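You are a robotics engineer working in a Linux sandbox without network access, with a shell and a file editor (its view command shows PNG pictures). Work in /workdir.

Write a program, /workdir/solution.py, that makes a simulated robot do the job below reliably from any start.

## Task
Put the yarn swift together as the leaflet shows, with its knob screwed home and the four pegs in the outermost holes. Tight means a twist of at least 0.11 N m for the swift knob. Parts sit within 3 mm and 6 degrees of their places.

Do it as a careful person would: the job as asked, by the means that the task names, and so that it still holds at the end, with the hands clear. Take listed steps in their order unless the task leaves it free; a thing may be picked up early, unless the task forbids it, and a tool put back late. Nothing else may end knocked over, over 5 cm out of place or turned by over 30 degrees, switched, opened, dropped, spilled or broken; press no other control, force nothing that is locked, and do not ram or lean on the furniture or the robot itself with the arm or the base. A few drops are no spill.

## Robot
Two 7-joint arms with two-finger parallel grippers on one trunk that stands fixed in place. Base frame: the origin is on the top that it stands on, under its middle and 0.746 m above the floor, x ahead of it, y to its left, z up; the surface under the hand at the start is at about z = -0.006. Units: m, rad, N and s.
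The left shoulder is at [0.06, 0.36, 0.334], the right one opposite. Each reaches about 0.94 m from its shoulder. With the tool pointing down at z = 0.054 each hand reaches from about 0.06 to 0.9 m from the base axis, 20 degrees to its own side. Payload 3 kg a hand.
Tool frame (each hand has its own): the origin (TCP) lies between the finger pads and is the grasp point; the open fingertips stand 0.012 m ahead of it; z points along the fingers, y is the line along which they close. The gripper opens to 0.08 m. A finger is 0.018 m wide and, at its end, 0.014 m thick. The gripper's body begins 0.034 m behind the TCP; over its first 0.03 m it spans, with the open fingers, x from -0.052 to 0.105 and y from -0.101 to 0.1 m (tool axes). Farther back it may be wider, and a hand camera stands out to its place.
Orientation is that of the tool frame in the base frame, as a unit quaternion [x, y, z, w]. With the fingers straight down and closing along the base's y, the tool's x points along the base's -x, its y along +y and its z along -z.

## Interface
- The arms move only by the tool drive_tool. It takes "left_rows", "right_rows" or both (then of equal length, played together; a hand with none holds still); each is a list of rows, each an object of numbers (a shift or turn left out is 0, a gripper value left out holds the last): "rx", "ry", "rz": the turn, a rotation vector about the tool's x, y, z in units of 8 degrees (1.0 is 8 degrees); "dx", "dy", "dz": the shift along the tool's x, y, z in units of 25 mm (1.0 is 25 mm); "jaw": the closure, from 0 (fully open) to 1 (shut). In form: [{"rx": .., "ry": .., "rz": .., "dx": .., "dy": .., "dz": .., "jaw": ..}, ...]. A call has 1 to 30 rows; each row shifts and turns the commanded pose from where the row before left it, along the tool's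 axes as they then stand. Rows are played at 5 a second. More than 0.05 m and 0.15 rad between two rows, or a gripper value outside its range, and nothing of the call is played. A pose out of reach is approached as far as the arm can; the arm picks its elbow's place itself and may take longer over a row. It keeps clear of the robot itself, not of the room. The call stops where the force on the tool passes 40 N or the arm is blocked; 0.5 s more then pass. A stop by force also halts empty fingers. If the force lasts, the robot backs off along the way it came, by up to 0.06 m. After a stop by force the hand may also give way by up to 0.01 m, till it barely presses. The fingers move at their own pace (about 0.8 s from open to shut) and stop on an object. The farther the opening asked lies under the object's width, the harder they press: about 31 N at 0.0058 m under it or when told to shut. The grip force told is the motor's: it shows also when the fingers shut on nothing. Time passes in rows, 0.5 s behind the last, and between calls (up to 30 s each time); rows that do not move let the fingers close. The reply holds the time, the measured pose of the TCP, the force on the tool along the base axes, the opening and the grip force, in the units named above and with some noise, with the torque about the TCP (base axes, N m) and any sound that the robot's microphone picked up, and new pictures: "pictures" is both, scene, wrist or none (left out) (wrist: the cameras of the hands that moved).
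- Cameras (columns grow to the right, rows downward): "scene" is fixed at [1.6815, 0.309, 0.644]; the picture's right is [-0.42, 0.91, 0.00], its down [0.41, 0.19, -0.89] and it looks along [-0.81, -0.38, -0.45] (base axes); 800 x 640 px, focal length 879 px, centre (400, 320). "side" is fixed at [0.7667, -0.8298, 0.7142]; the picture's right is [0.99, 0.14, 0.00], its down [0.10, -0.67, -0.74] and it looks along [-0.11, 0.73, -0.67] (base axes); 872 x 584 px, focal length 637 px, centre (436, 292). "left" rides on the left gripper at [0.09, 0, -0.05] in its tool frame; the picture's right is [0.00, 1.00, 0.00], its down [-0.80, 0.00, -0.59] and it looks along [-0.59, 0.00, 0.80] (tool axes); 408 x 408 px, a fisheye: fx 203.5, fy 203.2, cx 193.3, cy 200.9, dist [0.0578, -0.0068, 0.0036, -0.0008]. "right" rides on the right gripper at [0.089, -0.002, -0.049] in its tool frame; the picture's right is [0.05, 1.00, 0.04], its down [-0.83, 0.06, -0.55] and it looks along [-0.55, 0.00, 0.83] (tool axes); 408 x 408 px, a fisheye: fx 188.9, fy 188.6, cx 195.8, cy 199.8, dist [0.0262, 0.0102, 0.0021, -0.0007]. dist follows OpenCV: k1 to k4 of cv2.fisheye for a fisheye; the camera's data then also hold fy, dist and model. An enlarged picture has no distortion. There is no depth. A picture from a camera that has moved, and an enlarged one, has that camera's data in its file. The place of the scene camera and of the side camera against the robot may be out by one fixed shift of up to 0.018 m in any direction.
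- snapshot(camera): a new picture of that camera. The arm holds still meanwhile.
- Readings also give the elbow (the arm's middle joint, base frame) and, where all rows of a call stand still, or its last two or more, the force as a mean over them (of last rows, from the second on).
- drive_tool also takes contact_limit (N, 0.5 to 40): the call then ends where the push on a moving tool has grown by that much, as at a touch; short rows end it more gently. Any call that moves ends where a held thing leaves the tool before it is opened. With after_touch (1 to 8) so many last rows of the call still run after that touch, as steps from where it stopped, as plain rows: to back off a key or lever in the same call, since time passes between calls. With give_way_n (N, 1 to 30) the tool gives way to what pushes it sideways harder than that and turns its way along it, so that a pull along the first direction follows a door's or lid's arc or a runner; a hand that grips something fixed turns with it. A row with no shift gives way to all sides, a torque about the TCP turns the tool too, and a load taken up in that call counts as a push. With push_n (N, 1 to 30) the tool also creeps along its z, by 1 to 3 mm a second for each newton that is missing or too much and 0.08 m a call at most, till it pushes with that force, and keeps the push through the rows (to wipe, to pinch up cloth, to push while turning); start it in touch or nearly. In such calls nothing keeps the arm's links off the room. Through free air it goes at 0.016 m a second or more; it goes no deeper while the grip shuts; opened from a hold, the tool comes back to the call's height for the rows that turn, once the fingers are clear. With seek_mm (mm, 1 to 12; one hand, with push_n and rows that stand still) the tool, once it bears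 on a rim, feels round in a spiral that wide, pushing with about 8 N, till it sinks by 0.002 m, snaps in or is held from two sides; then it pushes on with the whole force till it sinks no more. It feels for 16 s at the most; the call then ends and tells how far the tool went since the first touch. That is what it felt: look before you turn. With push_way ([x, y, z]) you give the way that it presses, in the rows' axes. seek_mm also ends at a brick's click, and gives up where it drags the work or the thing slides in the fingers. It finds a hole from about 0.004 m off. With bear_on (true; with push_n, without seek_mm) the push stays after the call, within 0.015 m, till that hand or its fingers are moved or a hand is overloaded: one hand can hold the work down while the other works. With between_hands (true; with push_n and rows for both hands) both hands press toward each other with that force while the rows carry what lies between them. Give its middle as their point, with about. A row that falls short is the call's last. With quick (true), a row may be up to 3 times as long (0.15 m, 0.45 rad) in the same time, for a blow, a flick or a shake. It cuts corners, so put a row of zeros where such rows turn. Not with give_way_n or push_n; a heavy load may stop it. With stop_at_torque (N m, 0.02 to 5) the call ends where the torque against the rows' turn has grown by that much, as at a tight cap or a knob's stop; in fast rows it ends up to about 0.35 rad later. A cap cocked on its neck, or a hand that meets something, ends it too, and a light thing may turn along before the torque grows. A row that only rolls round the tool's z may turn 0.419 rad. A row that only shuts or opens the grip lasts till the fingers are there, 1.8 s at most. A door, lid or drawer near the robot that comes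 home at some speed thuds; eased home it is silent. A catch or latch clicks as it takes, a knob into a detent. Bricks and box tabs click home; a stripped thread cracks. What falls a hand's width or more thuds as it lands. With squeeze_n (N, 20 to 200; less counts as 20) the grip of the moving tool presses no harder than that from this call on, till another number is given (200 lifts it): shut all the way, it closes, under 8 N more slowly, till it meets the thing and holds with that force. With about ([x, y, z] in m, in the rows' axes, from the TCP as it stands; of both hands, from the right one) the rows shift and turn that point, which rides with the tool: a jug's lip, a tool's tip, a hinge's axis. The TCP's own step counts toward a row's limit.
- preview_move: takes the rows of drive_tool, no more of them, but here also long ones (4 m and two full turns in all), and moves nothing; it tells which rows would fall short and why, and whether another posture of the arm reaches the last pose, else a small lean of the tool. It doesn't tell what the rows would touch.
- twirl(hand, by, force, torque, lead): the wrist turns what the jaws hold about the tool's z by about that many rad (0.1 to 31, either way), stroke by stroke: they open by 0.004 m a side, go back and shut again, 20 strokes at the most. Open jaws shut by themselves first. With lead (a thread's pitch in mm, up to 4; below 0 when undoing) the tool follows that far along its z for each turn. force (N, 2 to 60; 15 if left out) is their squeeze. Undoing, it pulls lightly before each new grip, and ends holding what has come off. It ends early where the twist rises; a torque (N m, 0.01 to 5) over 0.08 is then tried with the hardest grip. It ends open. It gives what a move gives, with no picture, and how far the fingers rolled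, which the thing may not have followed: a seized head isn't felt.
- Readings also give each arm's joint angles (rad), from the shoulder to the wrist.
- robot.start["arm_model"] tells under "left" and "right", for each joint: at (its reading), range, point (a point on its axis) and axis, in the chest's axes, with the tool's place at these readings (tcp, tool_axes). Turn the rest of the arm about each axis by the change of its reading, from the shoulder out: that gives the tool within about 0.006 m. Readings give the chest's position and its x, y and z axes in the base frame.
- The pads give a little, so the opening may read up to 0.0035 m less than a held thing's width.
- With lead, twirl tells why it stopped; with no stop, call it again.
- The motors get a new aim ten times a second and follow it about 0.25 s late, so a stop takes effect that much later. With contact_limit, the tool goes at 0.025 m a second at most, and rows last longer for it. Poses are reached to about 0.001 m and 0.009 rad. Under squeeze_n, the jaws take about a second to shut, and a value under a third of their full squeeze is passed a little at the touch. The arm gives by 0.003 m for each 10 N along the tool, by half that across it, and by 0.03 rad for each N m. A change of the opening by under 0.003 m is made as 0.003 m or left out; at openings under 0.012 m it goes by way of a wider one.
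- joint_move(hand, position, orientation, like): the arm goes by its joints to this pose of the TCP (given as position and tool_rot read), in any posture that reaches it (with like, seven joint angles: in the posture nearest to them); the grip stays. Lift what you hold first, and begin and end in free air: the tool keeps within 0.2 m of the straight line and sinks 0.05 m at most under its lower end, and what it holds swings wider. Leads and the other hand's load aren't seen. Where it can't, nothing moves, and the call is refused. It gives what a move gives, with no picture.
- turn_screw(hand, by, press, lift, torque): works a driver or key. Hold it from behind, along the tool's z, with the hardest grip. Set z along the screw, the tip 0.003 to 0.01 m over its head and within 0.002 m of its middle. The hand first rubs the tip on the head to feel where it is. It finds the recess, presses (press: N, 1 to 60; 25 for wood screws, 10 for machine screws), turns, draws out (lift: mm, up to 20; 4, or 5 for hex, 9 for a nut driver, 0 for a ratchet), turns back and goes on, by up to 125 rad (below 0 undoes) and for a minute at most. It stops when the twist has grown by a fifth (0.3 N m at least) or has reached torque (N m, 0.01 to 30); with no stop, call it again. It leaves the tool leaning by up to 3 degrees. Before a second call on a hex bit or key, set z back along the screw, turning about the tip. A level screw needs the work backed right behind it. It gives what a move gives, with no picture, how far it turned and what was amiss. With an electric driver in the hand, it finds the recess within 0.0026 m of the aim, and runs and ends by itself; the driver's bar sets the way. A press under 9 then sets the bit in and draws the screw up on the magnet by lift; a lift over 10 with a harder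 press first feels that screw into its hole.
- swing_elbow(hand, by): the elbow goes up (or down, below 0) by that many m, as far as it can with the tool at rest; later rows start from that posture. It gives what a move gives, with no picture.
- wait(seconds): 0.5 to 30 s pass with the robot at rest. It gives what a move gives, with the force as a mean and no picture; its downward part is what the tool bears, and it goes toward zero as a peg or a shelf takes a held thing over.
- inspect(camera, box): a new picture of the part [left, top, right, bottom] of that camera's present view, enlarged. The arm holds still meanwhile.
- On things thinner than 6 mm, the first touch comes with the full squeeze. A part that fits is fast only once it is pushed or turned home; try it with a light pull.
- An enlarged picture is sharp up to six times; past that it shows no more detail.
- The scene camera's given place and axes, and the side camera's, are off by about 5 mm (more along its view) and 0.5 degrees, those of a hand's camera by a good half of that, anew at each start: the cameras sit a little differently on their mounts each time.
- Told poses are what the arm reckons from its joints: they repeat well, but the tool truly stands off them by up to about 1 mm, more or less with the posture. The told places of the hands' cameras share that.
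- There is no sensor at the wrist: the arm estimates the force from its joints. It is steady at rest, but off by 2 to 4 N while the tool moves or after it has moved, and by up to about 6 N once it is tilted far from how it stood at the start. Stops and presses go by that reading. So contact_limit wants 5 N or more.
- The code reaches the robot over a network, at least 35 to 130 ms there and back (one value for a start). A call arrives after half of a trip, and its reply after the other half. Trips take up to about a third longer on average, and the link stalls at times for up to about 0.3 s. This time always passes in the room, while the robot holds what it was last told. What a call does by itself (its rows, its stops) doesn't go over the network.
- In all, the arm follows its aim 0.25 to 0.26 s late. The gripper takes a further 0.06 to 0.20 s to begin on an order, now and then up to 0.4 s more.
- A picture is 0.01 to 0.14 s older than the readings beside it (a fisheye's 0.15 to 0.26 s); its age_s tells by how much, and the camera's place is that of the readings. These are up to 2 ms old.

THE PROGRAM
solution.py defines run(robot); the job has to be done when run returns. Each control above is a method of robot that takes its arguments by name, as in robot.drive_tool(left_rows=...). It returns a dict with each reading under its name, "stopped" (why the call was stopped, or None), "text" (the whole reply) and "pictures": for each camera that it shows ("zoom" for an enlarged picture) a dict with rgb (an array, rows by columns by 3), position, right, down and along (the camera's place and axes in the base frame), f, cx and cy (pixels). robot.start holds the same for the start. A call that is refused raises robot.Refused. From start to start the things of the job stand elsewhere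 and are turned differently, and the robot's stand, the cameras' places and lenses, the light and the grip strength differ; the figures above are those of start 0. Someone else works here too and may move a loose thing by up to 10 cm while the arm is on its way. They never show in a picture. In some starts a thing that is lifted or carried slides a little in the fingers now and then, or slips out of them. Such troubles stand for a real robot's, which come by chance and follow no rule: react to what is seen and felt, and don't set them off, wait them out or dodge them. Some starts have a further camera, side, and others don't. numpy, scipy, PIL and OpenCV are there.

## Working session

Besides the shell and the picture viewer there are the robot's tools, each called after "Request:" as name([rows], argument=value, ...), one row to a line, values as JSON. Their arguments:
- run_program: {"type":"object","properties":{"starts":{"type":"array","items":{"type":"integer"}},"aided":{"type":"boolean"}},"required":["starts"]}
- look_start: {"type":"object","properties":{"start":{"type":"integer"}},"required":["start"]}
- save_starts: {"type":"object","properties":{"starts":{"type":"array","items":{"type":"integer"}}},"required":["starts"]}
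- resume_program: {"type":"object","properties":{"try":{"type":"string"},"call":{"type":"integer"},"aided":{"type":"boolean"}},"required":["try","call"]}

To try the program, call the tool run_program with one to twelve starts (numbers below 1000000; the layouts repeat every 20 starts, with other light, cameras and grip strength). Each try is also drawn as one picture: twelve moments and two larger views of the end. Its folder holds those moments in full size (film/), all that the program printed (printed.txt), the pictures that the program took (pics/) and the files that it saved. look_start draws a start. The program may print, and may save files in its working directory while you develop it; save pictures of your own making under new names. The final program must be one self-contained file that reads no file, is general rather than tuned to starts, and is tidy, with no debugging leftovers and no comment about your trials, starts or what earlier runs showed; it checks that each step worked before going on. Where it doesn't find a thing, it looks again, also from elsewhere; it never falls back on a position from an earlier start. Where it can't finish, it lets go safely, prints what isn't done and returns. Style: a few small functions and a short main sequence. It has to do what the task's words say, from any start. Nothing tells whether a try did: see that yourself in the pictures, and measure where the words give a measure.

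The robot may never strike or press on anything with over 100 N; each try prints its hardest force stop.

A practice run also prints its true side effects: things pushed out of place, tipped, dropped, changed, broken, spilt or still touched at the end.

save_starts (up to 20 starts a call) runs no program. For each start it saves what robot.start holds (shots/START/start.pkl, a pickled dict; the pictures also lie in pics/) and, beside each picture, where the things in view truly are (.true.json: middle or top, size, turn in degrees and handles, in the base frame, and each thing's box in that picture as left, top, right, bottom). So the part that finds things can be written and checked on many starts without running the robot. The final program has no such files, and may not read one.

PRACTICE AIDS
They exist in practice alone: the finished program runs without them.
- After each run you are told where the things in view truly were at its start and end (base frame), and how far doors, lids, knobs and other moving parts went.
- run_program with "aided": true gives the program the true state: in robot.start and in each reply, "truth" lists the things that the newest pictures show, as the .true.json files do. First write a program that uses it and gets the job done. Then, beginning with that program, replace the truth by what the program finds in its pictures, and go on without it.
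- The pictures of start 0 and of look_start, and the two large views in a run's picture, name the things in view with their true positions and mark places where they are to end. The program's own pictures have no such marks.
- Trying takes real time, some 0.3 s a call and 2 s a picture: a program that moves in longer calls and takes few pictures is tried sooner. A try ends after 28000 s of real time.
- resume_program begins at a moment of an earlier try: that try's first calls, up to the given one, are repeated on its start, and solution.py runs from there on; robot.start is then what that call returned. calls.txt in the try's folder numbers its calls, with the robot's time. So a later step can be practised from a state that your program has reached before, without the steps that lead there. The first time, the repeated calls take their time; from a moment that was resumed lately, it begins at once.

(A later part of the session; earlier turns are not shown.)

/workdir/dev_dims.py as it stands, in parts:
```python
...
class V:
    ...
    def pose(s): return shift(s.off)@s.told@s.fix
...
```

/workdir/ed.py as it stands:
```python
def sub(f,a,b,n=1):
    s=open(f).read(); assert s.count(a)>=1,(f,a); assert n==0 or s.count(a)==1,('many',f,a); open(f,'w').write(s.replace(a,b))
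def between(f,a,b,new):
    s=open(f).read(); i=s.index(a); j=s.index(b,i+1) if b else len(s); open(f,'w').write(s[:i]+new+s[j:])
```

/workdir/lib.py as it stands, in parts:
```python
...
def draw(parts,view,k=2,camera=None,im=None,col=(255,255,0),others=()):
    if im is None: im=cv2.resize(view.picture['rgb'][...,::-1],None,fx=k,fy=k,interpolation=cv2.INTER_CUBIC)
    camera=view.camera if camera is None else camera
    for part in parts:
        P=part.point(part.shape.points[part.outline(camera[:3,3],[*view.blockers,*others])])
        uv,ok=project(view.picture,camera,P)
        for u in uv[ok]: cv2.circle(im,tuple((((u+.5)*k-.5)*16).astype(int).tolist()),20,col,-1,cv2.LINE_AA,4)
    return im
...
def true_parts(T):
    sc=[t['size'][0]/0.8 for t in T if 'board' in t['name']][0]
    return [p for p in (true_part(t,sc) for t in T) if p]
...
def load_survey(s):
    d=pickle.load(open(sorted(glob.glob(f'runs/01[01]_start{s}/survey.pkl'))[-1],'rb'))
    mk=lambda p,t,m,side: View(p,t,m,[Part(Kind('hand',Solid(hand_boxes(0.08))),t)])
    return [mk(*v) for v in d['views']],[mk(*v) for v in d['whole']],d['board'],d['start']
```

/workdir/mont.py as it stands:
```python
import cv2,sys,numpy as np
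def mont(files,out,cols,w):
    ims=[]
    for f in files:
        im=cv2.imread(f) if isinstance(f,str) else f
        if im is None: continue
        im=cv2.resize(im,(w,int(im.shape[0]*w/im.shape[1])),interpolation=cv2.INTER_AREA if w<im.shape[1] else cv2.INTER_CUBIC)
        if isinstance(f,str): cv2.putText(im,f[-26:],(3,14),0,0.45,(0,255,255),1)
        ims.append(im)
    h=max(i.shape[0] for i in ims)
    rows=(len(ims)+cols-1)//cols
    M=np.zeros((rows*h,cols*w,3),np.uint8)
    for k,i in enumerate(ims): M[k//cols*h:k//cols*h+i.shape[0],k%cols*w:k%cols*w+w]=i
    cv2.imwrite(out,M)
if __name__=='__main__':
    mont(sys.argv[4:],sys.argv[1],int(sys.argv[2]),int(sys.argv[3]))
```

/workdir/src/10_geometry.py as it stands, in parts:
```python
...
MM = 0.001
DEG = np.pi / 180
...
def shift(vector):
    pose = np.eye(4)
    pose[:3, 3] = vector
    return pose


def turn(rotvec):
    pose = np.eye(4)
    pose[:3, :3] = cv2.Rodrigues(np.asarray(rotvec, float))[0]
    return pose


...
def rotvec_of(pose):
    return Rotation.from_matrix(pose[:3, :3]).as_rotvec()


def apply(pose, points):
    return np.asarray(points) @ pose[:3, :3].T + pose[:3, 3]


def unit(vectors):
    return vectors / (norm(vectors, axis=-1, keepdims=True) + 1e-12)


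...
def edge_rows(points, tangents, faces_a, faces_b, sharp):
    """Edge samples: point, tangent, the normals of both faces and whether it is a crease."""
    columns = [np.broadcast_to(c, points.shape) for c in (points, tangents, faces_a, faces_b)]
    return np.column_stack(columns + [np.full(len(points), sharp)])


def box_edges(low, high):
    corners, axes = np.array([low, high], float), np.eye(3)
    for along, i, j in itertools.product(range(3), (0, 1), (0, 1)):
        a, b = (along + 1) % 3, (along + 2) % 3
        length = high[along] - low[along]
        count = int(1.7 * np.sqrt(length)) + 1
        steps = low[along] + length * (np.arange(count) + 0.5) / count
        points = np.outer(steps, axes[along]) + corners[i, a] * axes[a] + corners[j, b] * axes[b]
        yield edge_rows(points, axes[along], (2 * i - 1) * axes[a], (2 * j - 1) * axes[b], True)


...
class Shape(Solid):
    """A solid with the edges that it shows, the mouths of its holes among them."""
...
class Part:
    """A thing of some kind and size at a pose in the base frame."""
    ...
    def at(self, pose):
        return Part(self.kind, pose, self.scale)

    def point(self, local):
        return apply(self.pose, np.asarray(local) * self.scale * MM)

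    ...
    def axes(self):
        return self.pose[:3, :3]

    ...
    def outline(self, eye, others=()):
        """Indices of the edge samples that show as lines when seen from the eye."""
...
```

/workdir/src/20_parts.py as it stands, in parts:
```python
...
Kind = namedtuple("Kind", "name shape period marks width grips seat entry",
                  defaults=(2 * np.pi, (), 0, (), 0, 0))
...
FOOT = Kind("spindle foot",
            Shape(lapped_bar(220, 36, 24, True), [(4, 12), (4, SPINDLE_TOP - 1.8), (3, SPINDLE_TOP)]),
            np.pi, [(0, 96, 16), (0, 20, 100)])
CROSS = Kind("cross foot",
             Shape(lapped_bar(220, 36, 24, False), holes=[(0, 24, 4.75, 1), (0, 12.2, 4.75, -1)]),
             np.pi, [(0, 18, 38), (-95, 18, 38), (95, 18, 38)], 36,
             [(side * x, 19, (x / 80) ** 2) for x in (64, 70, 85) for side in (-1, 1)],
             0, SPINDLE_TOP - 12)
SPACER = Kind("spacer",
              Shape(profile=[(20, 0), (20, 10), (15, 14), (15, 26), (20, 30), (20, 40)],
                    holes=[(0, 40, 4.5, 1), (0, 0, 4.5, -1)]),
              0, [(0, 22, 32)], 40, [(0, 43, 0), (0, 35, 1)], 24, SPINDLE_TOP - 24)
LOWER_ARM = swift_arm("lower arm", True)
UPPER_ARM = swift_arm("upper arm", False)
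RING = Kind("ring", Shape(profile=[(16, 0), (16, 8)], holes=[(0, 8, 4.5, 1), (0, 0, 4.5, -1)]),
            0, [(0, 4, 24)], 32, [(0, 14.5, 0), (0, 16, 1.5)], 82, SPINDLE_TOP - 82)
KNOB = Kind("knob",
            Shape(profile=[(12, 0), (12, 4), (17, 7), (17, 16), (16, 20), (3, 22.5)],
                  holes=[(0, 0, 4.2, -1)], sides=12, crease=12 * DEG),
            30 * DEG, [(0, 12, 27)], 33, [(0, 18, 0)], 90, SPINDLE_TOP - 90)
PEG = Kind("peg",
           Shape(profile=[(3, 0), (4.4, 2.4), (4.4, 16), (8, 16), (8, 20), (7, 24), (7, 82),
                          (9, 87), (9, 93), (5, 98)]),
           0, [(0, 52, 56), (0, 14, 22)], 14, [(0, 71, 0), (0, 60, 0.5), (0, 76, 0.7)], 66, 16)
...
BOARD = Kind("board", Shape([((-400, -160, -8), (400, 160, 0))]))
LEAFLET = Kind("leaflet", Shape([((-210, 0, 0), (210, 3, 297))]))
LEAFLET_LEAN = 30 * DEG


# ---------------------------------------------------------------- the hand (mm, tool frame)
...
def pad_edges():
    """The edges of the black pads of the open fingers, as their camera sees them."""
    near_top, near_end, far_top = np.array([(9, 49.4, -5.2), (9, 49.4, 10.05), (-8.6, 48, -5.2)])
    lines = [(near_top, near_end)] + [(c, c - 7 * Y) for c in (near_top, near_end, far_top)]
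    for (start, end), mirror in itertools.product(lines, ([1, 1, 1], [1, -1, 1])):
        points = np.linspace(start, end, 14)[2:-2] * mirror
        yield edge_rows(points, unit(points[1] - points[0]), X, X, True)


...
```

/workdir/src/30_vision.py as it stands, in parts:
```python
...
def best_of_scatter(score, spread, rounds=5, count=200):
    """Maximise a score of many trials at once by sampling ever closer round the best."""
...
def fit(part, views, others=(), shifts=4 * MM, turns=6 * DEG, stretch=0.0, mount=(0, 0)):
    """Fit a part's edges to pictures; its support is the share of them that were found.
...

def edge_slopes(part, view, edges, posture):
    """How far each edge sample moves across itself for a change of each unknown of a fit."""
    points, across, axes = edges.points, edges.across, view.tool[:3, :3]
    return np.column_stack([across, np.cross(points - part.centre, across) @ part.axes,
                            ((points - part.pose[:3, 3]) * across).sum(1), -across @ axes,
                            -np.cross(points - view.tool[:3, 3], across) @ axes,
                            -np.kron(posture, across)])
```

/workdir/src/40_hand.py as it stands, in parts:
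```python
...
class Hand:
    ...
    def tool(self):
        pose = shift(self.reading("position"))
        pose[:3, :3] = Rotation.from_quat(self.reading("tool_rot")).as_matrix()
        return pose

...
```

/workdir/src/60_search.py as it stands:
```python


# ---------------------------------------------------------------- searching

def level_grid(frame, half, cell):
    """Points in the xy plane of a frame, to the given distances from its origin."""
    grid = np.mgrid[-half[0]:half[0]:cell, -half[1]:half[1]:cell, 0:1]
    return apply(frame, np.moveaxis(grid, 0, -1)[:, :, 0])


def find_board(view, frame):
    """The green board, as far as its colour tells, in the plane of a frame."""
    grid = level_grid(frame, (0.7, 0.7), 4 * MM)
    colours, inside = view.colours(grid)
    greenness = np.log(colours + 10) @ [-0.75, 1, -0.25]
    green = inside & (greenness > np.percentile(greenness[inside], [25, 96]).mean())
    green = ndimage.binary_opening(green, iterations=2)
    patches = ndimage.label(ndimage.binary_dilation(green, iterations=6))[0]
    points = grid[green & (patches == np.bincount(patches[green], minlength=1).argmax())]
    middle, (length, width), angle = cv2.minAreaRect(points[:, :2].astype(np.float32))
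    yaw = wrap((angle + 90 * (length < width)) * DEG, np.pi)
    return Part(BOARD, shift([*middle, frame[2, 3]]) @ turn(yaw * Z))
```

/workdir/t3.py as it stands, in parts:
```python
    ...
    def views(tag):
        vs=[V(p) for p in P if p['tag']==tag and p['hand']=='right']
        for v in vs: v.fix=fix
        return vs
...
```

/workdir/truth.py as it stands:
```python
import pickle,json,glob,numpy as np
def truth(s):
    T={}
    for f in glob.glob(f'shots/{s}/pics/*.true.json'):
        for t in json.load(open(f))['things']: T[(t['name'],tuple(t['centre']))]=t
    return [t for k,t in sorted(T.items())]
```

View /workdir/v/a.png

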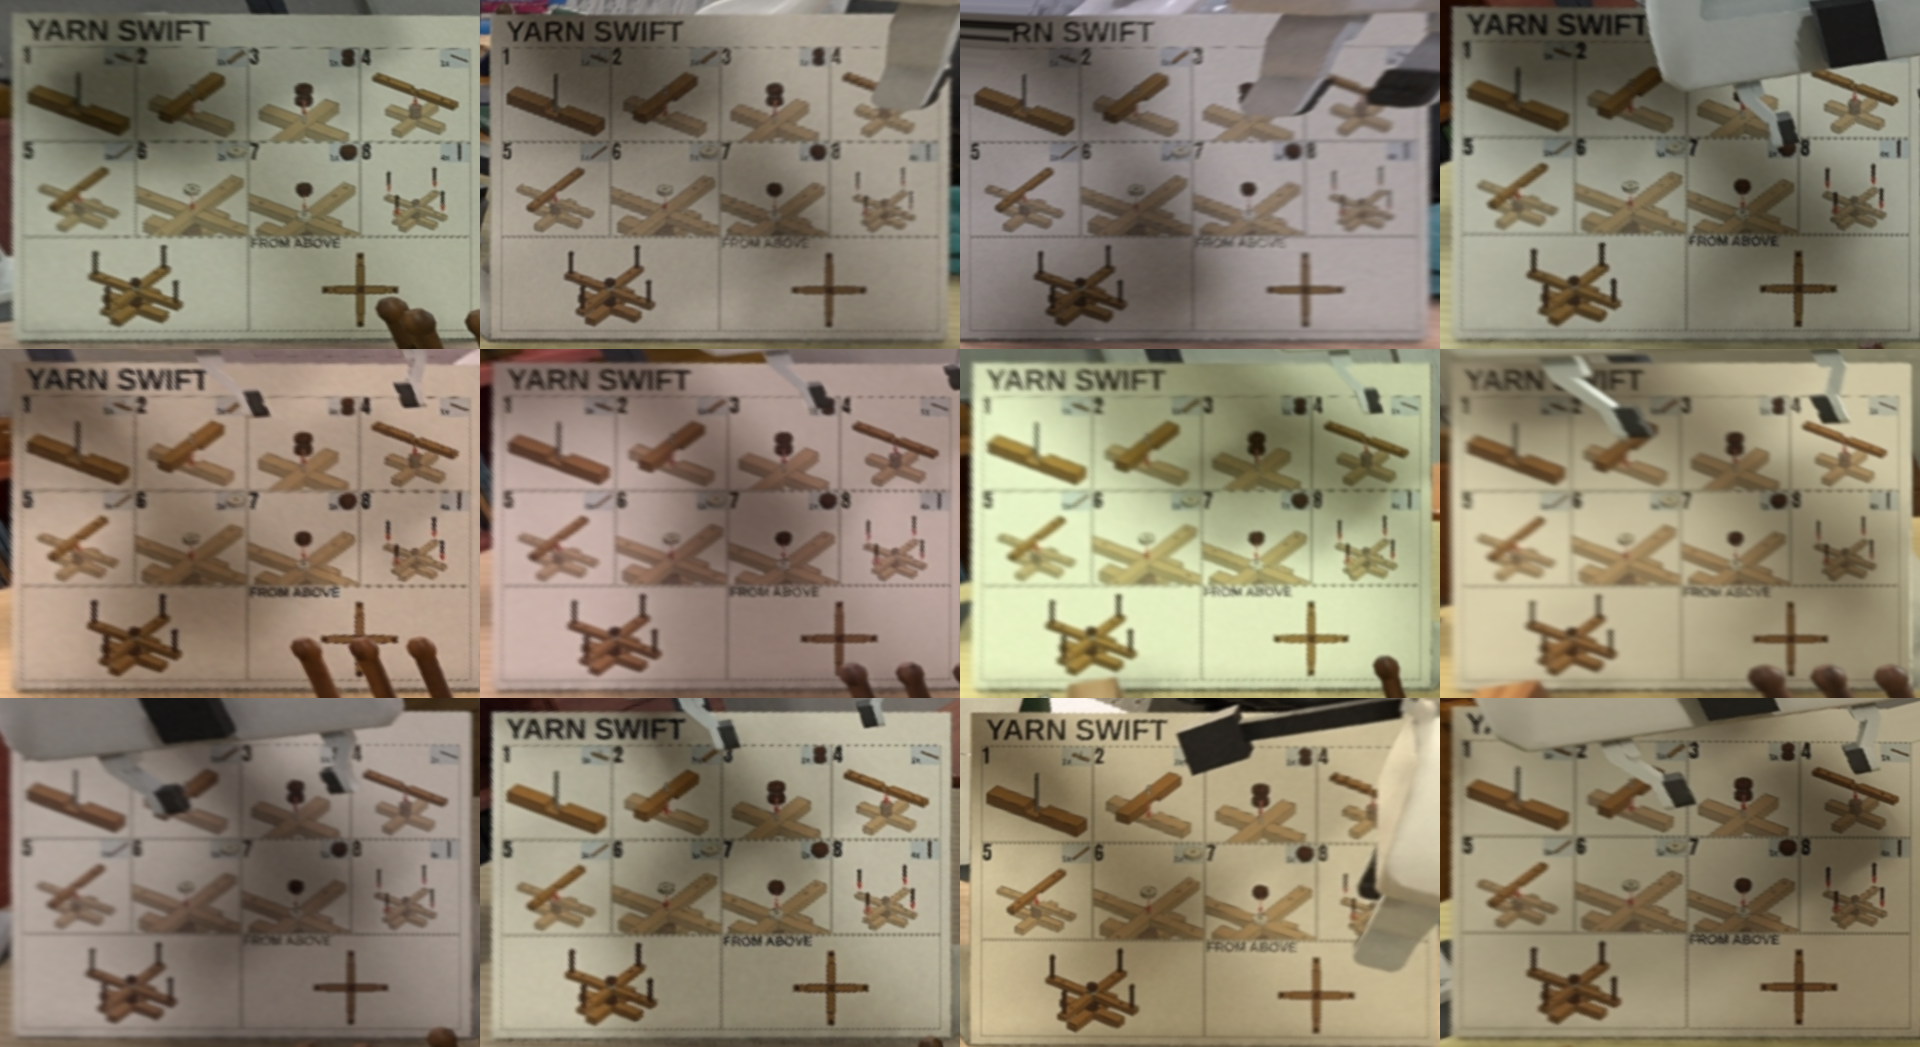

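```bash
cd /workdir && python3 - <<'E'
from ed import *
sub('src/10_geometry.py','def box_edges(low, high):','''def line_edges(start, end, facing, count):
    points = np.linspace(start, end, count)
    return edge_rows(points, unit(points[1] - points[0]), facing, facing, True)


def box_edges(low, high):''')
sub('src/20_parts.py','''        points = np.linspace(start, end, 14)[2:-2] * mirror
        yield edge_rows(points, unit(points[1] - points[0]), X, X, True)
''','''        yield line_edges(start * mirror, end * mirror, X, 14)[2:-2]
''')
sub('src/20_parts.py','''LEAFLET = Kind("leaflet", Shape([((-210, 0, 0), (210, 3, 297))]))
''','''LEAFLET = Kind("leaflet",
               Shape([((-210, 0, 3), (210, 3, 302))],
                     lines=[line_edges((-202, -0.1, z), (202, -0.1, z), -Y, 24) for z in (99, 185, 271)]))
''')
E
cat >> src/60_search.py <<'E'


def edge_field(views, grid):
    """The edges that the views agree on in a level grid, as strength * exp(2i * direction)."""
    field, count = np.zeros(grid.shape[:2], np.complex64), 0.3
    for view in views:
        colours, inside = view.colours(grid)
        levels = np.log(colours + 25)
        tensor = ((cv2.Sobel(levels, -1, 1, 0) - 1j * cv2.Sobel(levels, -1, 0, 1)) ** 2).sum(-1)
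        field, count = field + inside * tensor / (abs(tensor) + KK), count + inside
    field = field / count.astype(np.float32)
    return ndimage.gaussian_filter(field, 0.7) - ndimage.gaussian_filter(field, 6)


def likely_places(model, views, frame, half, count):
    """Where, turned about the vertical, a model's level edges best match those in the views.

    The model is posed relative to the frame; so many copies are given in the base frame.
    """
    seen = model.outline(100 * Z)
    points, tangents = model.point(model.shape.points[seen]), model.shape.tangents[seen] @ model.axes.T
    points, tangents = (values[abs(tangents[:, 2]) < 0.4] for values in (points, tangents))
    cell = max(1.8, model.shape.size / 110) * MM
    grid = level_grid(frame, half, cell)
    size = [fft.next_fast_len(n) for n in grid.shape[:2]]
    layer = np.round((points[:, 2] - np.median(points[:, 2])) / 0.025)
    layers = [layer == number for number in np.unique(layer)]
    spectra = [fft.fft2(edge_field(views, grid + np.median(points[among, 2]) * Z), size)
               for among in layers]
    upright = abs(model.pose[2, 2]) > 0.99
    yaws = np.arange(0, model.kind.period + 1e-6 if upright else 2 * np.pi, 3 * cell / MM / model.shape.size)
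    best, best_yaw = np.full(size, -np.inf), np.zeros(size)
    for yaw in yaws:
        spin, total = turn(yaw * Z), 0
        cells = np.round(apply(spin, points)[:, :2] / cell).astype(int) % size
        directions = (apply(spin, tangents) @ [1, 1j, 0]) ** 2
        for among, spectrum in zip(layers, spectra):
            template = np.zeros(size, np.complex64)
            template[tuple(cells[among].T)] = directions[among]
            total = total + spectrum * fft.fft2(template).conj()
        score = fft.ifft2(total).real
        best, best_yaw = np.maximum(best, score), np.where(score > best, yaw, best_yaw)
    peaks = np.argwhere(best == ndimage.maximum_filter(best, 9))
    peaks = peaks[np.argsort(-best[tuple(peaks.T)])[:count]]
    return [model.at(frame @ shift([*(peak * cell - half), 0]) @ turn(best_yaw[tuple(peak)] * Z) @ model.pose)
            for peak in peaks]
KK=0.15
E
cat > t9.py <<'E'
import lib
from lib import *
if len(sys.argv)>1: lib.KK=float(sys.argv[1])
for s in list(range(20))+[41]:
    V,W,B,st=load_survey(s); T={t['name']:t for t in st['truth']}
    TP=true_parts(st['truth']); sc=TP[0].scale; B=B.copy(); B[2,3]=T['spindle foot']['foot_top_z'][0]
    print(s,end=' ')
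    for k in (FOOT,CROSS,LOWER_ARM,UPPER_ARM,SPACER,RING,KNOB,PEG):
        t=time.time(); C=likely_places(Part(k,np.eye(4),sc),V,B,(0.58,0.32),30)
        r=[]
        for p in TP:
            if p.kind is k:
                d=[norm((c.centre-p.centre)[:2])/MM for c in C]
                i=next((i for i,x in enumerate(d) if x<10),-1); r.append(f'{i}:{d[i]:.0f}')
        print(k.name[:5],' '.join(r),f'({time.time()-t:.1f})',end=' | ')
    if 'yarn swift leaflet' in T:
        l=T['yarn swift leaflet']; F=shift([*l['centre'][:2],l['foot_top_z'][0]])@turn(l['yaw']*DEG*Z)@shift([0,-0.098,0])
        t=time.time(); C=likely_places(Part(LEAFLET,shift(-0.008*Z)@turn(-LEAFLET_LEAN*X)),W,B,(0.6,0.5),30)
        d=[norm((c.pose-F)[:2,3])/MM+100*norm((c.pose-F)[:2,0]) for c in C]; i=next((i for i,x in enumerate(d) if x<60),-1); print('leaf',f'{i}:{d[i]:.0f}',f'({time.time()-t:.1f})',end='')
    print(flush=True)
E
python3 t9.py
```

```text
0 spind 0:2 (0.6) | cross 0:3 (0.4) | lower 1:1 (0.2) | upper 0:2 (0.2) | space 0:3 (0.4) | ring 0:1 (0.2) | knob 0:3 (0.2) | peg 0:2 3:1 1:1 2:1 (0.2) | leaf 26:8 (0.5)
1 spind 0:2 (0.4) | cross 1:1 (0.3) | lower 1:2 (0.2) | upper 0:2 (0.2) | space 0:2 (0.3) | ring 0:1 (0.1) | knob 1:1 (0.1) | peg 2:1 4:0 5:1 8:1 (0.1) | leaf -1:402 (0.5)
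2 spind 0:2 (0.5) | cross 1:3 (0.3) | lower 0:2 (0.2) | upper 0:1 (0.2) | space 0:2 (0.3) | ring 0:0 (0.1) | knob 1:2 (0.2) | peg 4:0 3:2 0:1 1:1 (0.1) | leaf 14:8 (0.5)
3 spind 0:2 (0.5) | cross 0:2 (0.4) | lower 1:1 (0.2) | upper 0:2 (0.2) | space 0:2 (0.4) | ring 0:3 (0.2) | knob 1:2 (0.2) | peg 2:2 1:1 0:0 4:2 (0.2) | leaf 7:8 (0.5)
4 spind 0:2 (0.5) | cross 0:0 (0.4) | lower 1:2 (0.2) | upper 0:1 (0.2) | space 1:2 (0.3) | ring 0:5 (0.2) | knob 0:1 (0.2) | peg 3:2 2:0 0:1 1:1 (0.2) | leaf 17:12 (0.5)
5 spind 0:1 (0.4) | cross 1:2 (0.3) | lower 0:2 (0.2) | upper 0:2 (0.2) | space 0:1 (0.3) | ring 0:1 (0.2) | knob 1:2 (0.2) | peg 4:1 5:2 1:2 3:0 (0.2) | leaf 2:8 (0.5)
6 spind 0:0 (0.4) | cross 1:1 (0.3) | lower 1:1 (0.1) | upper 0:2 (0.1) | space 0:2 (0.2) | ring 0:0 (0.1) | knob 1:2 (0.1) | peg 10:0 4:0 0:1 1:2 (0.1) | leaf -1:803 (0.5)
7 spind 0:4 (0.5) | cross 2:3 (0.4) | lower 0:3 (0.2) | upper 0:4 (0.2) | space 0:5 (0.3) | ring 0:2 (0.2) | knob 1:4 (0.2) | peg 1:2 2:2 0:3 4:3 (0.2) | leaf 10:5 (0.5)
8 spind 0:1 (0.5) | cross 1:1 (0.4) | lower 1:2 (0.2) | upper 0:0 (0.2) | space 0:1 (0.4) | ring 0:0 (0.2) | knob 0:1 (0.2) | peg 1:1 2:1 0:1 3:1 (0.2) | leaf 0:44 (0.5)
9 spind 0:2 (0.5) | cross 1:1 (0.3) | lower 1:3 (0.2) | upper 0:3 (0.2) | space 0:1 (0.3) | ring 0:2 (0.2) | knob 0:1 (0.2) | peg 1:1 6:1 2:1 7:0 (0.2) | leaf 6:8 (0.5)
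10 spind 0:1 (0.5) | cross 0:3 (0.3) | lower 1:2 (0.2) | upper 0:2 (0.2) | space 0:4 (0.3) | ring 0:3 (0.2) | knob 1:2 (0.2) | peg 2:1 3:1 0:1 4:1 (0.2) | leaf 14:6 (0.5)
11 spind 0:2 (0.5) | cross 1:1 (0.4) | lower 1:3 (0.2) | upper 0:1 (0.2) | space 1:7 (0.3) | ring 0:1 (0.2) | knob 0:1 (0.2) | peg 0:0 4:2 1:1 2:2 (0.2) | leaf -1:574 (0.5)
12 spind 0:2 (0.5) | cross 0:2 (0.3) | lower 0:4 (0.2) | upper 1:3 (0.2) | space 0:2 (0.3) | ring 1:6 (0.2) | knob 0:2 (0.2) | peg 6:2 7:1 1:1 0:2 (0.2) | leaf 0:8 (0.5)
13 spind 0:0 (0.5) | cross 1:1 (0.4) | lower 1:2 (0.2) | upper 0:2 (0.2) | space 0:1 (0.4) | ring 0:2 (0.2) | knob 0:2 (0.2) | peg 0:2 2:1 1:1 4:0 (0.2) | 
14 spind 0:2 (0.5) | cross 0:1 (0.3) | lower 1:1 (0.2) | upper 0:2 (0.2) | space 0:1 (0.3) | ring 0:1 (0.2) | knob 0:1 (0.2) | peg 0:1 4:2 2:2 1:1 (0.2) | leaf 7:15 (0.5)
15 spind 0:1 (0.5) | cross 0:1 (0.4) | lower 1:2 (0.2) | upper 0:2 (0.2) | space 0:1 (0.4) | ring 0:1 (0.2) | knob 0:1 (0.2) | peg 3:1 0:1 1:2 2:2 (0.2) | leaf 0:8 (0.5)
16 spind 0:2 (0.4) | cross 0:3 (0.3) | lower 1:3 (0.2) | upper 0:2 (0.2) | space 0:2 (0.3) | ring 0:2 (0.1) | knob 1:3 (0.2) | peg 2:2 5:1 0:1 1:2 (0.1) | leaf 0:7 (0.5)
17 spind 0:1 (0.5) | cross 1:2 (0.4) | lower 1:2 (0.2) | upper 0:1 (0.2) | space 1:7 (0.4) | ring 0:0 (0.2) | knob 2:4 (0.2) | peg 0:1 4:2 1:1 2:1 (0.2) | leaf 13:14 (0.5)
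18 spind 0:2 (0.4) | cross 1:3 (0.3) | lower 1:7 (0.1) | upper 0:3 (0.1) | space 0:2 (0.2) | ring 0:2 (0.1) | knob 1:1 (0.1) | peg 1:2 2:1 0:2 4:2 (0.1) | 
19 spind 0:1 (0.4) | cross 1:1 (0.3) | lower 0:1 (0.1) | upper 1:1 (0.1) | space 0:1 (0.2) | ring 1:3 (0.1) | knob 0:1 (0.1) | peg 23:2 14:1 3:1 11:1 (0.1) | leaf -1:569 (0.5)
41 spind 0:3 (0.4) | cross 1:1 (0.3) | lower 0:4 (0.1) | upper 0:1 (0.2) | space 0:2 (0.3) | ring 0:2 (0.1) | knob 1:1 (0.1) | peg 20:2 -1:381 18:2 27:1 (0.1) | leaf -1:929 (0.5)
```

```bash
cd /workdir && cat > t10.py <<'E'
import lib
from lib import *
for s in list(range(20))+[41]:
    V,W,B,st=load_survey(s); T={t['name']:t for t in st['truth']}
    TP=true_parts(st['truth']); sc=TP[0].scale; B=B.copy(); B[2,3]=T['spindle foot']['foot_top_z'][0]
    print(s,end=' ')
    if 'yarn swift leaflet' in T:
      for VV in (W,W[:3]):
       for KK in (0.05,0.015,0.004):
        lib.KK=KK
        l=T['yarn swift leaflet']; F=shift([*l['centre'][:2],l['foot_top_z'][0]])@turn(l['yaw']*DEG*Z)@shift([0,-0.098,0])
        t=time.time(); C=likely_places(Part(LEAFLET,shift(-0.008*Z)@turn(-LEAFLET_LEAN*X)),VV,B,(0.6,0.5),30)
        d=[norm((c.pose-F)[:2,3])/MM+100*norm((c.pose-F)[:2,0]) for c in C]; i=next((i for i,x in enumerate(d) if x<60),-1); print(f'{i}:{d[i]:.0f}',end='  ')
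       print('|',end=' ')
    print(flush=True)
E
python3 t10.py
```

```text
0 8:4  6:8  11:8  | 25:8  17:8  17:17  | 
1 -1:287  -1:756  -1:808  | -1:402  -1:854  -1:557  | 
2 18:7  18:7  15:7  | -1:695  -1:545  -1:874  | 
3 7:8  8:8  10:7  | 18:8  -1:638  -1:556  | 
4 9:12  12:12  12:12  | 23:12  28:12  -1:594  | 
5 4:7  7:13  6:13  | 11:13  16:13  17:13  | 
6 -1:431  -1:441  -1:772  | -1:460  -1:720  -1:368  | 
7 3:5  3:5  3:11  | -1:313  -1:308  -1:379  | 
8 0:44  0:44  0:44  | 5:44  0:44  0:44  | 
9 8:8  2:8  4:8  | 19:5  17:5  14:5  | 
10 5:6  1:7  1:7  | 9:3  12:7  14:7  | 
11 -1:301  -1:301  -1:785  | -1:880  -1:420  -1:613  | 
12 0:8  0:14  0:14  | 0:8  0:14  0:14  | 
13 
14 2:15  0:15  0:15  | 8:15  6:15  4:15  | 
15 0:8  2:8  1:6  | 11:8  10:6  10:6  | 
16 1:7  10:7  15:7  | -1:834  -1:476  -1:749  | 
17 1:14  0:14  0:14  | 26:14  15:14  -1:625  | 
18 
19 -1:726  -1:800  -1:803  | -1:737  -1:589  -1:491  | 
41 -1:538  -1:862  -1:610  | -1:784  -1:784  -1:391  | 
```

```bash
cd /workdir && python3 - <<'E'
from ed import *
between('src/20_parts.py','LEAFLET = Kind','LEAFLET_LEAN','''LEAFLET = Kind("leaflet", Shape([((-210, 0, 3), (210, 3, 302))]))
''')
E
cat > t10.py <<'E'
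import lib
from lib import *
def find_leaflet(board, views):
    leaflet = Part(LEAFLET, turn(-LEAFLET_LEAN * X))
    inner, outer = (leaflet.point(np.linspace([(x, 0, 200), (x, 0, z), (0, 0, z), (-x, 0, z)],
                                             [(x, 0, z), (0, 0, z), (-x, 0, z), (-x, 0, 200)], 6).reshape(-1, 3))
                    for x, z in ((192, 18), (228, -18)))
    def poses(trials):
        return Rotation.from_rotvec(trials[:, 2:] * Z).as_matrix(), trials * [1, 1, 0] + board.centre
    def score(trials):
        axes, origins = poses(trials)
        total = 0
        for view in views:
            (paper, seen), (table, also) = (view.colours(rim @ axes.transpose(0, 2, 1) + origins[:, None]) for rim in (inner, outer))
            change = np.log((paper + 10) / (table + 10))
            pale = np.minimum(change @ [-1, 0, 1], 0.36 - change @ [-1, 1, 0]).clip(-0.1, 0.1)
            total = total + (seen * also * pale).sum(1)
        return total
    x, y, a = np.mgrid[-0.6:0.6:0.025, -0.6:0.6:0.025, -0.8:0.8:0.13].reshape(3, -1)
    trials = np.c_[x, y, np.arctan2(-x, y) + a]
    sc=score(trials); start = trials[sc.argmax()]
    best = start + best_of_scatter(lambda d: score(start + d), np.array([0.015, 0.015, 0.08]))
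    guess = leaflet.at(shift(best * [1, 1, 0] + board.centre) @ turn(best[2] * Z) @ leaflet.pose)
    return guess, sc.max(), sc[norm((trials-start)[:,:2],axis=1)>0.25].max()
for s in list(range(20))+[41]:
    V,W,B,st=load_survey(s); T={t['name']:t for t in st['truth']}
    TP=true_parts(st['truth']); sc=TP[0].scale; B=B.copy(); B[2,3]=T['spindle foot']['foot_top_z'][0]
    t=time.time(); g,s1,s2=find_leaflet(Part(BOARD,B,sc),W)
    f=max((fit(g,W,shifts=np.array([10,10,2])*MM,turns=np.array([.5,2,3])*DEG) for _ in range(4)),key=lambda f:f.support)
    print(s,round(s1,1),round(s2,1),round(f.support,2),round(time.time()-t,1),end=' ')
    if 'yarn swift leaflet' in T:
        l=T['yarn swift leaflet']; F=shift([*l['centre'][:2],l['foot_top_z'][0]])@turn(l['yaw']*DEG*Z)@shift([0,-0.098,0])@turn(-LEAFLET_LEAN*X)
        for p in (g,f.part): D=inv(F)@p.pose; print((D[:3,3]/MM).round(),(rotvec_of(D)/DEG).round(1),end=' ')
        L=Part(LEAFLET,F); x=np.linspace(-190,190,20); c=W[0].colours(L.point(np.stack([np.c_[x,0*x,0*x+18],np.c_[x,0*x,0*x-18]])))[0]
        d=np.median(np.log((c[0]+10)/(c[1]+10)),0); print((d-d[0]).round(2),end='')
    print(flush=True)
E
python3 t10.py
```

```text
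0 9.3 8.7 0.86 0.9 [ 2. -6.  0.] [ 0.  -0.7  1.1] [ 1. -2.  2.] [-0.2  1.7  1.2] [0.   0.1  0.25]
1 8.0 7.8 0.35 0.6 [ 201. -440. -250.] [  0.  -86.9 150.5] [ 206. -436. -248.] [ -5.8 -86.3 150.2] [0.   0.16 0.28]
2 5.9 5.1 0.96 0.7 [-11.  -8.  -0.] [-0.   0.1 -0.2] [-3. -2.  3.] [ 0.   0.5 -0. ] [0.   0.1  0.14]
3 10.7 8.8 0.34 1.0 [ 137. -425. -241.] [  0.  -87.2 151. ] [ 152. -418. -238.] [ -3.9 -88.3 153.6] [0.   0.04 0.26]
4 9.4 8.6 0.3 0.9 [  47. -454. -258.] [ -0.  -81.9 141.8] [  58. -448. -249.] [ -0.9 -81.7 142.4] [0.   0.16 0.26]
5 8.1 6.3 0.92 0.8 [ -9. -11.  -2.] [-0.  -0.1  0.2] [-1. -2.  3.] [-0.   0.1 -0.1] [0.   0.09 0.23]
6 6.6 5.6 0.3 0.6 [ 150. -400. -227.] [ -0.  -86.3 149.4] [ 144. -413. -235.] [ -0.9 -85.1 147.4] [0.   0.11 0.14]
7 9.7 8.0 0.29 0.9 [  96. -416. -236.] [  0.  -87.9 152.2] [ 109. -413. -233.] [  0.6 -88.4 153.2] [0.   0.03 0.2 ]
8 11.5 10.8 0.34 0.9 [ 110. -388. -220.] [  0.  -89.8 155.5] [ 100. -391. -224.] [  -1.8   87.4 -151.9] [0.   0.06 0.27]
9 9.7 9.3 0.76 0.8 [ 5. -8.  0.] [ 0.   0.5 -0.8] [-2. -3.  1.] [-0.1  0.7 -0.3] [0.   0.09 0.26]
10 10.6 9.1 0.8 0.8 [  7. -10.  -2.] [ 0.  -0.3  0.6] [-2. -2.  1.] [0.2 0.3 0.2] [0.   0.1  0.26]
11 10.6 9.7 0.38 0.8 [ 273. -415. -236.] [  0.  -88.  152.5] [ 256. -410. -229.] [  0.9 -89.7 155.6] [0.   0.09 0.28]
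12 10.5 7.9 0.34 0.9 [ 137. -424. -241.] [  0.  -90.  155.9] [ 148. -412. -234.] [  3.7 -89.  154.2] [0.   0.1  0.37]
13 9.8 8.6 0.87 0.8 
14 9.6 9.1 0.98 0.8 [  7. -10.  -2.] [ 0.  0. -0.] [-0. -1.  2.] [0.  0.1 0.1] [0.   0.1  0.27]
15 8.6 7.6 0.3 0.9 [ 225. -419. -238.] [ -0.  -89.5 155. ] [ 238. -413. -232.] [  0.5 -88.2 153.4] [0.   0.07 0.2 ]
16 6.0 5.8 0.96 0.8 [-8. -8.  0.] [-0.   0.2 -0.3] [-2. -2.  3.] [-0.   0.4  0.6] [0.   0.05 0.14]
17 8.8 5.6 0.81 0.9 [ 6. -8. -1.] [ 0. -0.  0.] [-1. -1.  2.] [ 0.4 -0.2 -0.1] [0.   0.08 0.14]
18 7.0 6.8 0.53 0.6 
19 6.2 5.4 0.85 0.6 [  1. -10.  -2.] [-0.   0.2 -0.3] [-1. -2.  2.] [0.  0.4 0.5] [ 0.   -0.    0.19]
41 7.8 6.1 0.34 0.6 [ 182. -438. -248.] [  0.  -86.3 149.4] [ 165. -428. -241.] [ -4.3 -86.3 149.7] [0.   0.15 0.16]
```

```bash
cd /workdir && python3 - <<'E'
from ed import *
sub('src/60_search.py','def edge_field(','''def find_leaflet(board, views):
    """The leaflet: the best fit among the places round the board where a panel is paler
    than the table along its lower edge and its sides."""
    model = Part(LEAFLET, shift(-8 * MM * Z) @ turn(-LEAFLET_LEAN * X))
    paths = (np.array([(x, 0, 200), (x, 0, z), (0, 0, z), (-x, 0, z), (-x, 0, 200)])
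             for x, z in ((192, 20), (228, -16)))
    rims = [model.point(np.vstack(np.linspace(path[:-1], path[1:], 6))) for path in paths]

    def paleness(places):
        axes = Rotation.from_rotvec(-places[:, 2:] * Z).as_matrix()
        origins = (places * [1, 1, 0] + board.pose[:3, 3])[:, None]
        total = 0
        for view in views:
            (paper, seen), (table, also) = (view.colours(rim @ axes + origins) for rim in rims)
            bluer = np.log((paper + 10) / (table + 10)) @ [-1, 0, 1]
            total = total + (seen * also * bluer.clip(-0.1, 0.1)).sum(1)
        return total

    fits = []
    for sector in np.arange(0, 2 * np.pi, 0.5):
        out, bearing, yaw = np.mgrid[0.24:0.55:0.02, sector:sector + 0.5:0.06, -0.9:0.9:0.1].reshape(3, -1)
        places = np.c_[-out * np.sin(bearing), out * np.cos(bearing), bearing + yaw]
        x, y, yaw = places[paleness(places).argmax()]
        guess = model.at(shift(board.pose[:3, 3] + [x, y, 0]) @ turn(yaw * Z) @ model.pose)
        fits += [fit(guess, views, (), np.array([12, 12, 2]) * MM, np.array([0.5, 2, 3]) * DEG)
                 for _ in range(2)]
    return best_fit(fits)


def edge_field(''')
sub('src/30_vision.py','def edge_slopes(','''def best_fit(fits):
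    return max(fits, key=lambda found: found.support)


def edge_slopes(''')
E
cat > t10.py <<'E'
from lib import *
ims=[]
for s in list(range(20))+[41]:
    V,W,B,st=load_survey(s); T={t['name']:t for t in st['truth']}
    TP=true_parts(st['truth']); sc=TP[0].scale; B=B.copy(); B[2,3]=T['spindle foot']['foot_top_z'][0]
    t=time.time(); f=find_leaflet(Part(BOARD,B,sc),W)
    print(s,round(f.support,2),round(time.time()-t,1),end=' ')
    if 'yarn swift leaflet' in T:
        l=T['yarn swift leaflet']; F=shift([*l['centre'][:2],l['foot_top_z'][0]])@turn(l['yaw']*DEG*Z)@shift([0,-0.098,0])@turn(-LEAFLET_LEAN*X)
        D=inv(F)@f.part.pose; print((D[:3,3]/MM).round(),(rotvec_of(D)/DEG).round(1),end=' ')
    print(flush=True)
    if s==18: ims=[draw([f.part],v) for v in W[:3]]
mont(ims,'v/a.png',3,500)
E
python3 t10.py
```

```text
0 0.85 2.3 [ 4.  1. -1.] [-0.2  1.3  0.7] 
1 0.91 1.6 [-2. -0.  0.] [-0.   0.4 -0.1] 
2 0.95 1.8 [-2.  0.  1.] [-0.   0.4 -0.3] 
3 0.96 2.5 [-2. -0.  1.] [0.1 0.4 0.2] 
4 0.89 2.2 [ 6.  0. -1.] [-0.2  0.8  1. ] 
5 0.92 2.1 [-1. -0.  1.] [-0.   0.  -0.3] 
6 0.85 1.6 [1. 1. 0.] [0.1 0.  0.7] 
7 0.82 2.2 [-3.  0.  1.] [ 0.   0.6 -0.3] 
8 0.82 2.5 [0. 0. 1.] [ 0.1 -0.3  0.2] 
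9 0.78 2.2 [-2. -2. -0.] [-0.   0.8 -0.4] 
10 0.79 2.2 [-1. -1. -1.] [0.2 0.2 0. ] 
11 0.95 2.2 [-1.  2.  1.] [0.  0.2 0.2] 
12 0.91 2.2 [-1.  0.  0.] [ 0.1  0.3 -0.3] 
13 0.88 2.2 
14 0.97 2.3 [ 0. -0.  1.] [0.1 0.1 0. ] 
15 0.87 2.3 [0. 0. 1.] [ 0.1  0.1 -0. ] 
16 0.96 1.8 [-1. -0.  1.] [0.  0.4 0.5] 
17 0.78 2.0 [-0.  1. -0.] [ 0.4 -0.3 -0.4] 
18 0.94 1.5 
19 0.85 1.4 [-0.  1. -1.] [0.1 0.1 0.1] 
41 0.8 1.5 [-3.  1.  1.] [-0.   1.   0.1] 
```

```bash
cd /workdir && cat > t9.py <<'E'
import lib
from lib import *
for s in list(range(20))+[41]:
    V,W,B,st=load_survey(s); T={t['name']:t for t in st['truth']}
    TP=true_parts(st['truth']); sc=TP[0].scale; B=B.copy(); B[2,3]=T['spindle foot']['foot_top_z'][0]
    foot=[p for p in TP if p.kind is FOOT][0]
    for m in {v.mount.tobytes() for v in V}:
        vs=[v for v in V if v.mount.tobytes()==m]
        c=best_fit(fit(foot,vs,shifts=0.2*MM,turns=0.3*DEG,mount=(1.5*MM,0.3*DEG)) for _ in range(3)).correction
        for v in vs: v.mount=c@v.mount; v.camera=v.tool@v.mount
    print(s,end=' '); t=time.time()
    for k in (FOOT,CROSS,LOWER_ARM,UPPER_ARM,SPACER,RING,KNOB,PEG):
        C=likely_places(Part(k,np.eye(4),sc),V,B,(0.58,0.32),30 if k is PEG else 6)
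        F=[best_fit(fit(c,V,turns=tt*DEG) for tt in (3,10)) for c in C]
        tp=[p for p in TP if p.kind is k]
        near=lambda f,p: norm(f.part.centre-p.centre)<8*MM
        good=[max([f.support for f in F if near(f,p)],default=0) for p in tp]
        bad=max([f.support for f in F if not any(near(f,p) for p in tp)])
        free=max([f.support for f in F if not any(norm((f.part.centre-p.centre)[:2])<0.3*p.shape.size*MM for p in TP)],default=0)
        print(k.name[:3],' '.join(f'{g*100:.0f}' for g in good),f'/{bad*100:.0f}/{free*100:.0f}',end=' | ')
    print(round(time.time()-t),flush=True)
E
python3 t9.py
```

```text
0 spi 85 /57/29 | cro 96 /74/0 | low 93 /77/52 | upp 94 /83/47 | spa 87 /34/21 | rin 90 /56/51 | kno 75 /75/30 | peg 82 72 74 81 /33/30 | 14
1 spi 83 /71/28 | cro 94 /74/43 | low 91 /83/28 | upp 96 /76/36 | spa 90 /32/32 | rin 87 /64/44 | kno 67 /69/0 | peg 77 72 70 70 /40/40 | 10
2 spi 85 /50/0 | cro 94 /72/0 | low 88 /79/44 | upp 94 /80/28 | spa 93 /41/33 | rin 85 /66/50 | kno 80 /70/24 | peg 84 81 72 86 /35/33 | 11
3 spi 83 /56/28 | cro 91 /71/0 | low 89 /78/42 | upp 92 /79/33 | spa 90 /37/30 | rin 84 /64/47 | kno 71 /64/31 | peg 83 80 79 69 /32/28 | 15
4 spi 85 /60/30 | cro 96 /72/37 | low 94 /81/53 | upp 95 /82/0 | spa 87 /38/38 | rin 90 /67/31 | kno 78 /61/31 | peg 88 75 80 83 /37/37 | 13
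5 spi 82 /49/28 | cro 87 /75/0 | low 88 /74/38 | upp 91 /80/45 | spa 86 /36/0 | rin 81 /57/52 | kno 69 /74/31 | peg 62 59 66 62 /34/28 | 14
6 spi 81 /51/31 | cro 90 /71/37 | low 87 /75/37 | upp 87 /72/38 | spa 74 /38/38 | rin 89 /63/33 | kno 73 /75/25 | peg 74 70 73 73 /37/31 | 10
7 spi 84 /48/31 | cro 86 /73/0 | low 91 /80/44 | upp 94 /82/49 | spa 89 /38/27 | rin 80 /63/53 | kno 77 /75/20 | peg 83 73 73 82 /39/34 | 14
8 spi 80 /50/31 | cro 85 /75/0 | low 89 /73/36 | upp 88 /76/42 | spa 86 /35/0 | rin 90 /58/35 | kno 73 /69/32 | peg 76 69 79 65 /32/26 | 16
9 spi 86 /38/27 | cro 91 /76/0 | low 93 /76/37 | upp 92 /83/41 | spa 93 /37/25 | rin 81 /64/33 | kno 71 /69/20 | peg 79 73 68 66 /44/36 | 14
10 spi 82 /47/27 | cro 87 /72/27 | low 88 /72/48 | upp 88 /78/54 | spa 86 /54/26 | rin 78 /63/42 | kno 72 /70/27 | peg 78 68 72 75 /31/28 | 14
11 spi 84 /58/30 | cro 90 /71/25 | low 89 /82/33 | upp 93 /79/26 | spa 87 /31/27 | rin 89 /60/48 | kno 80 /81/36 | peg 88 74 83 71 /38/33 | 14
12 spi 83 /61/25 | cro 90 /70/0 | low 94 /80/37 | upp 95 /82/31 | spa 86 /37/37 | rin 93 /63/55 | kno 74 /45/34 | peg 62 61 62 69 /33/26 | 13
13 spi 85 /45/24 | cro 83 /74/0 | low 90 /73/34 | upp 91 /80/0 | spa 82 /28/28 | rin 82 /55/43 | kno 70 /57/30 | peg 75 79 69 66 /30/30 | 15
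14 spi 82 /50/0 | cro 93 /70/0 | low 85 /74/44 | upp 90 /77/0 | spa 90 /31/29 | rin 81 /64/46 | kno 75 /75/28 | peg 84 77 72 72 /30/27 | 15
15 spi 84 /57/27 | cro 88 /70/0 | low 92 /77/36 | upp 92 /82/0 | spa 90 /32/24 | rin 86 /55/54 | kno 75 /77/28 | peg 83 82 76 60 /43/30 | 15
16 spi 84 /52/29 | cro 88 /73/0 | low 87 /73/51 | upp 92 /80/42 | spa 79 /39/27 | rin 87 /53/47 | kno 65 /72/26 | peg 85 71 80 76 /36/29 | 12
17 spi 82 /46/27 | cro 88 /74/0 | low 85 /73/34 | upp 90 /74/18 | spa 81 /52/52 | rin 82 /54/49 | kno 49 /75/31 | peg 73 68 69 59 /38/33 | 14
18 spi 89 /51/34 | cro 88 /82/44 | low 81 /73/46 | upp 87 /72/36 | spa 91 /43/0 | rin 89 /59/42 | kno 77 /69/32 | peg 79 75 72 83 /38/31 | 10
19 spi 79 /51/28 | cro 81 /74/0 | low 82 /75/39 | upp 87 /76/0 | spa 85 /37/28 | rin 87 /61/43 | kno 75 /40/0 | peg 68 66 65 66 /38/31 | 10
41 spi 79 /74/27 | cro 96 /70/44 | low 94 /81/30 | upp 94 /79/37 | spa 91 /37/34 | rin 88 /67/44 | kno 77 /69/0 | peg 77 0 59 76 /36/32 | 10
```

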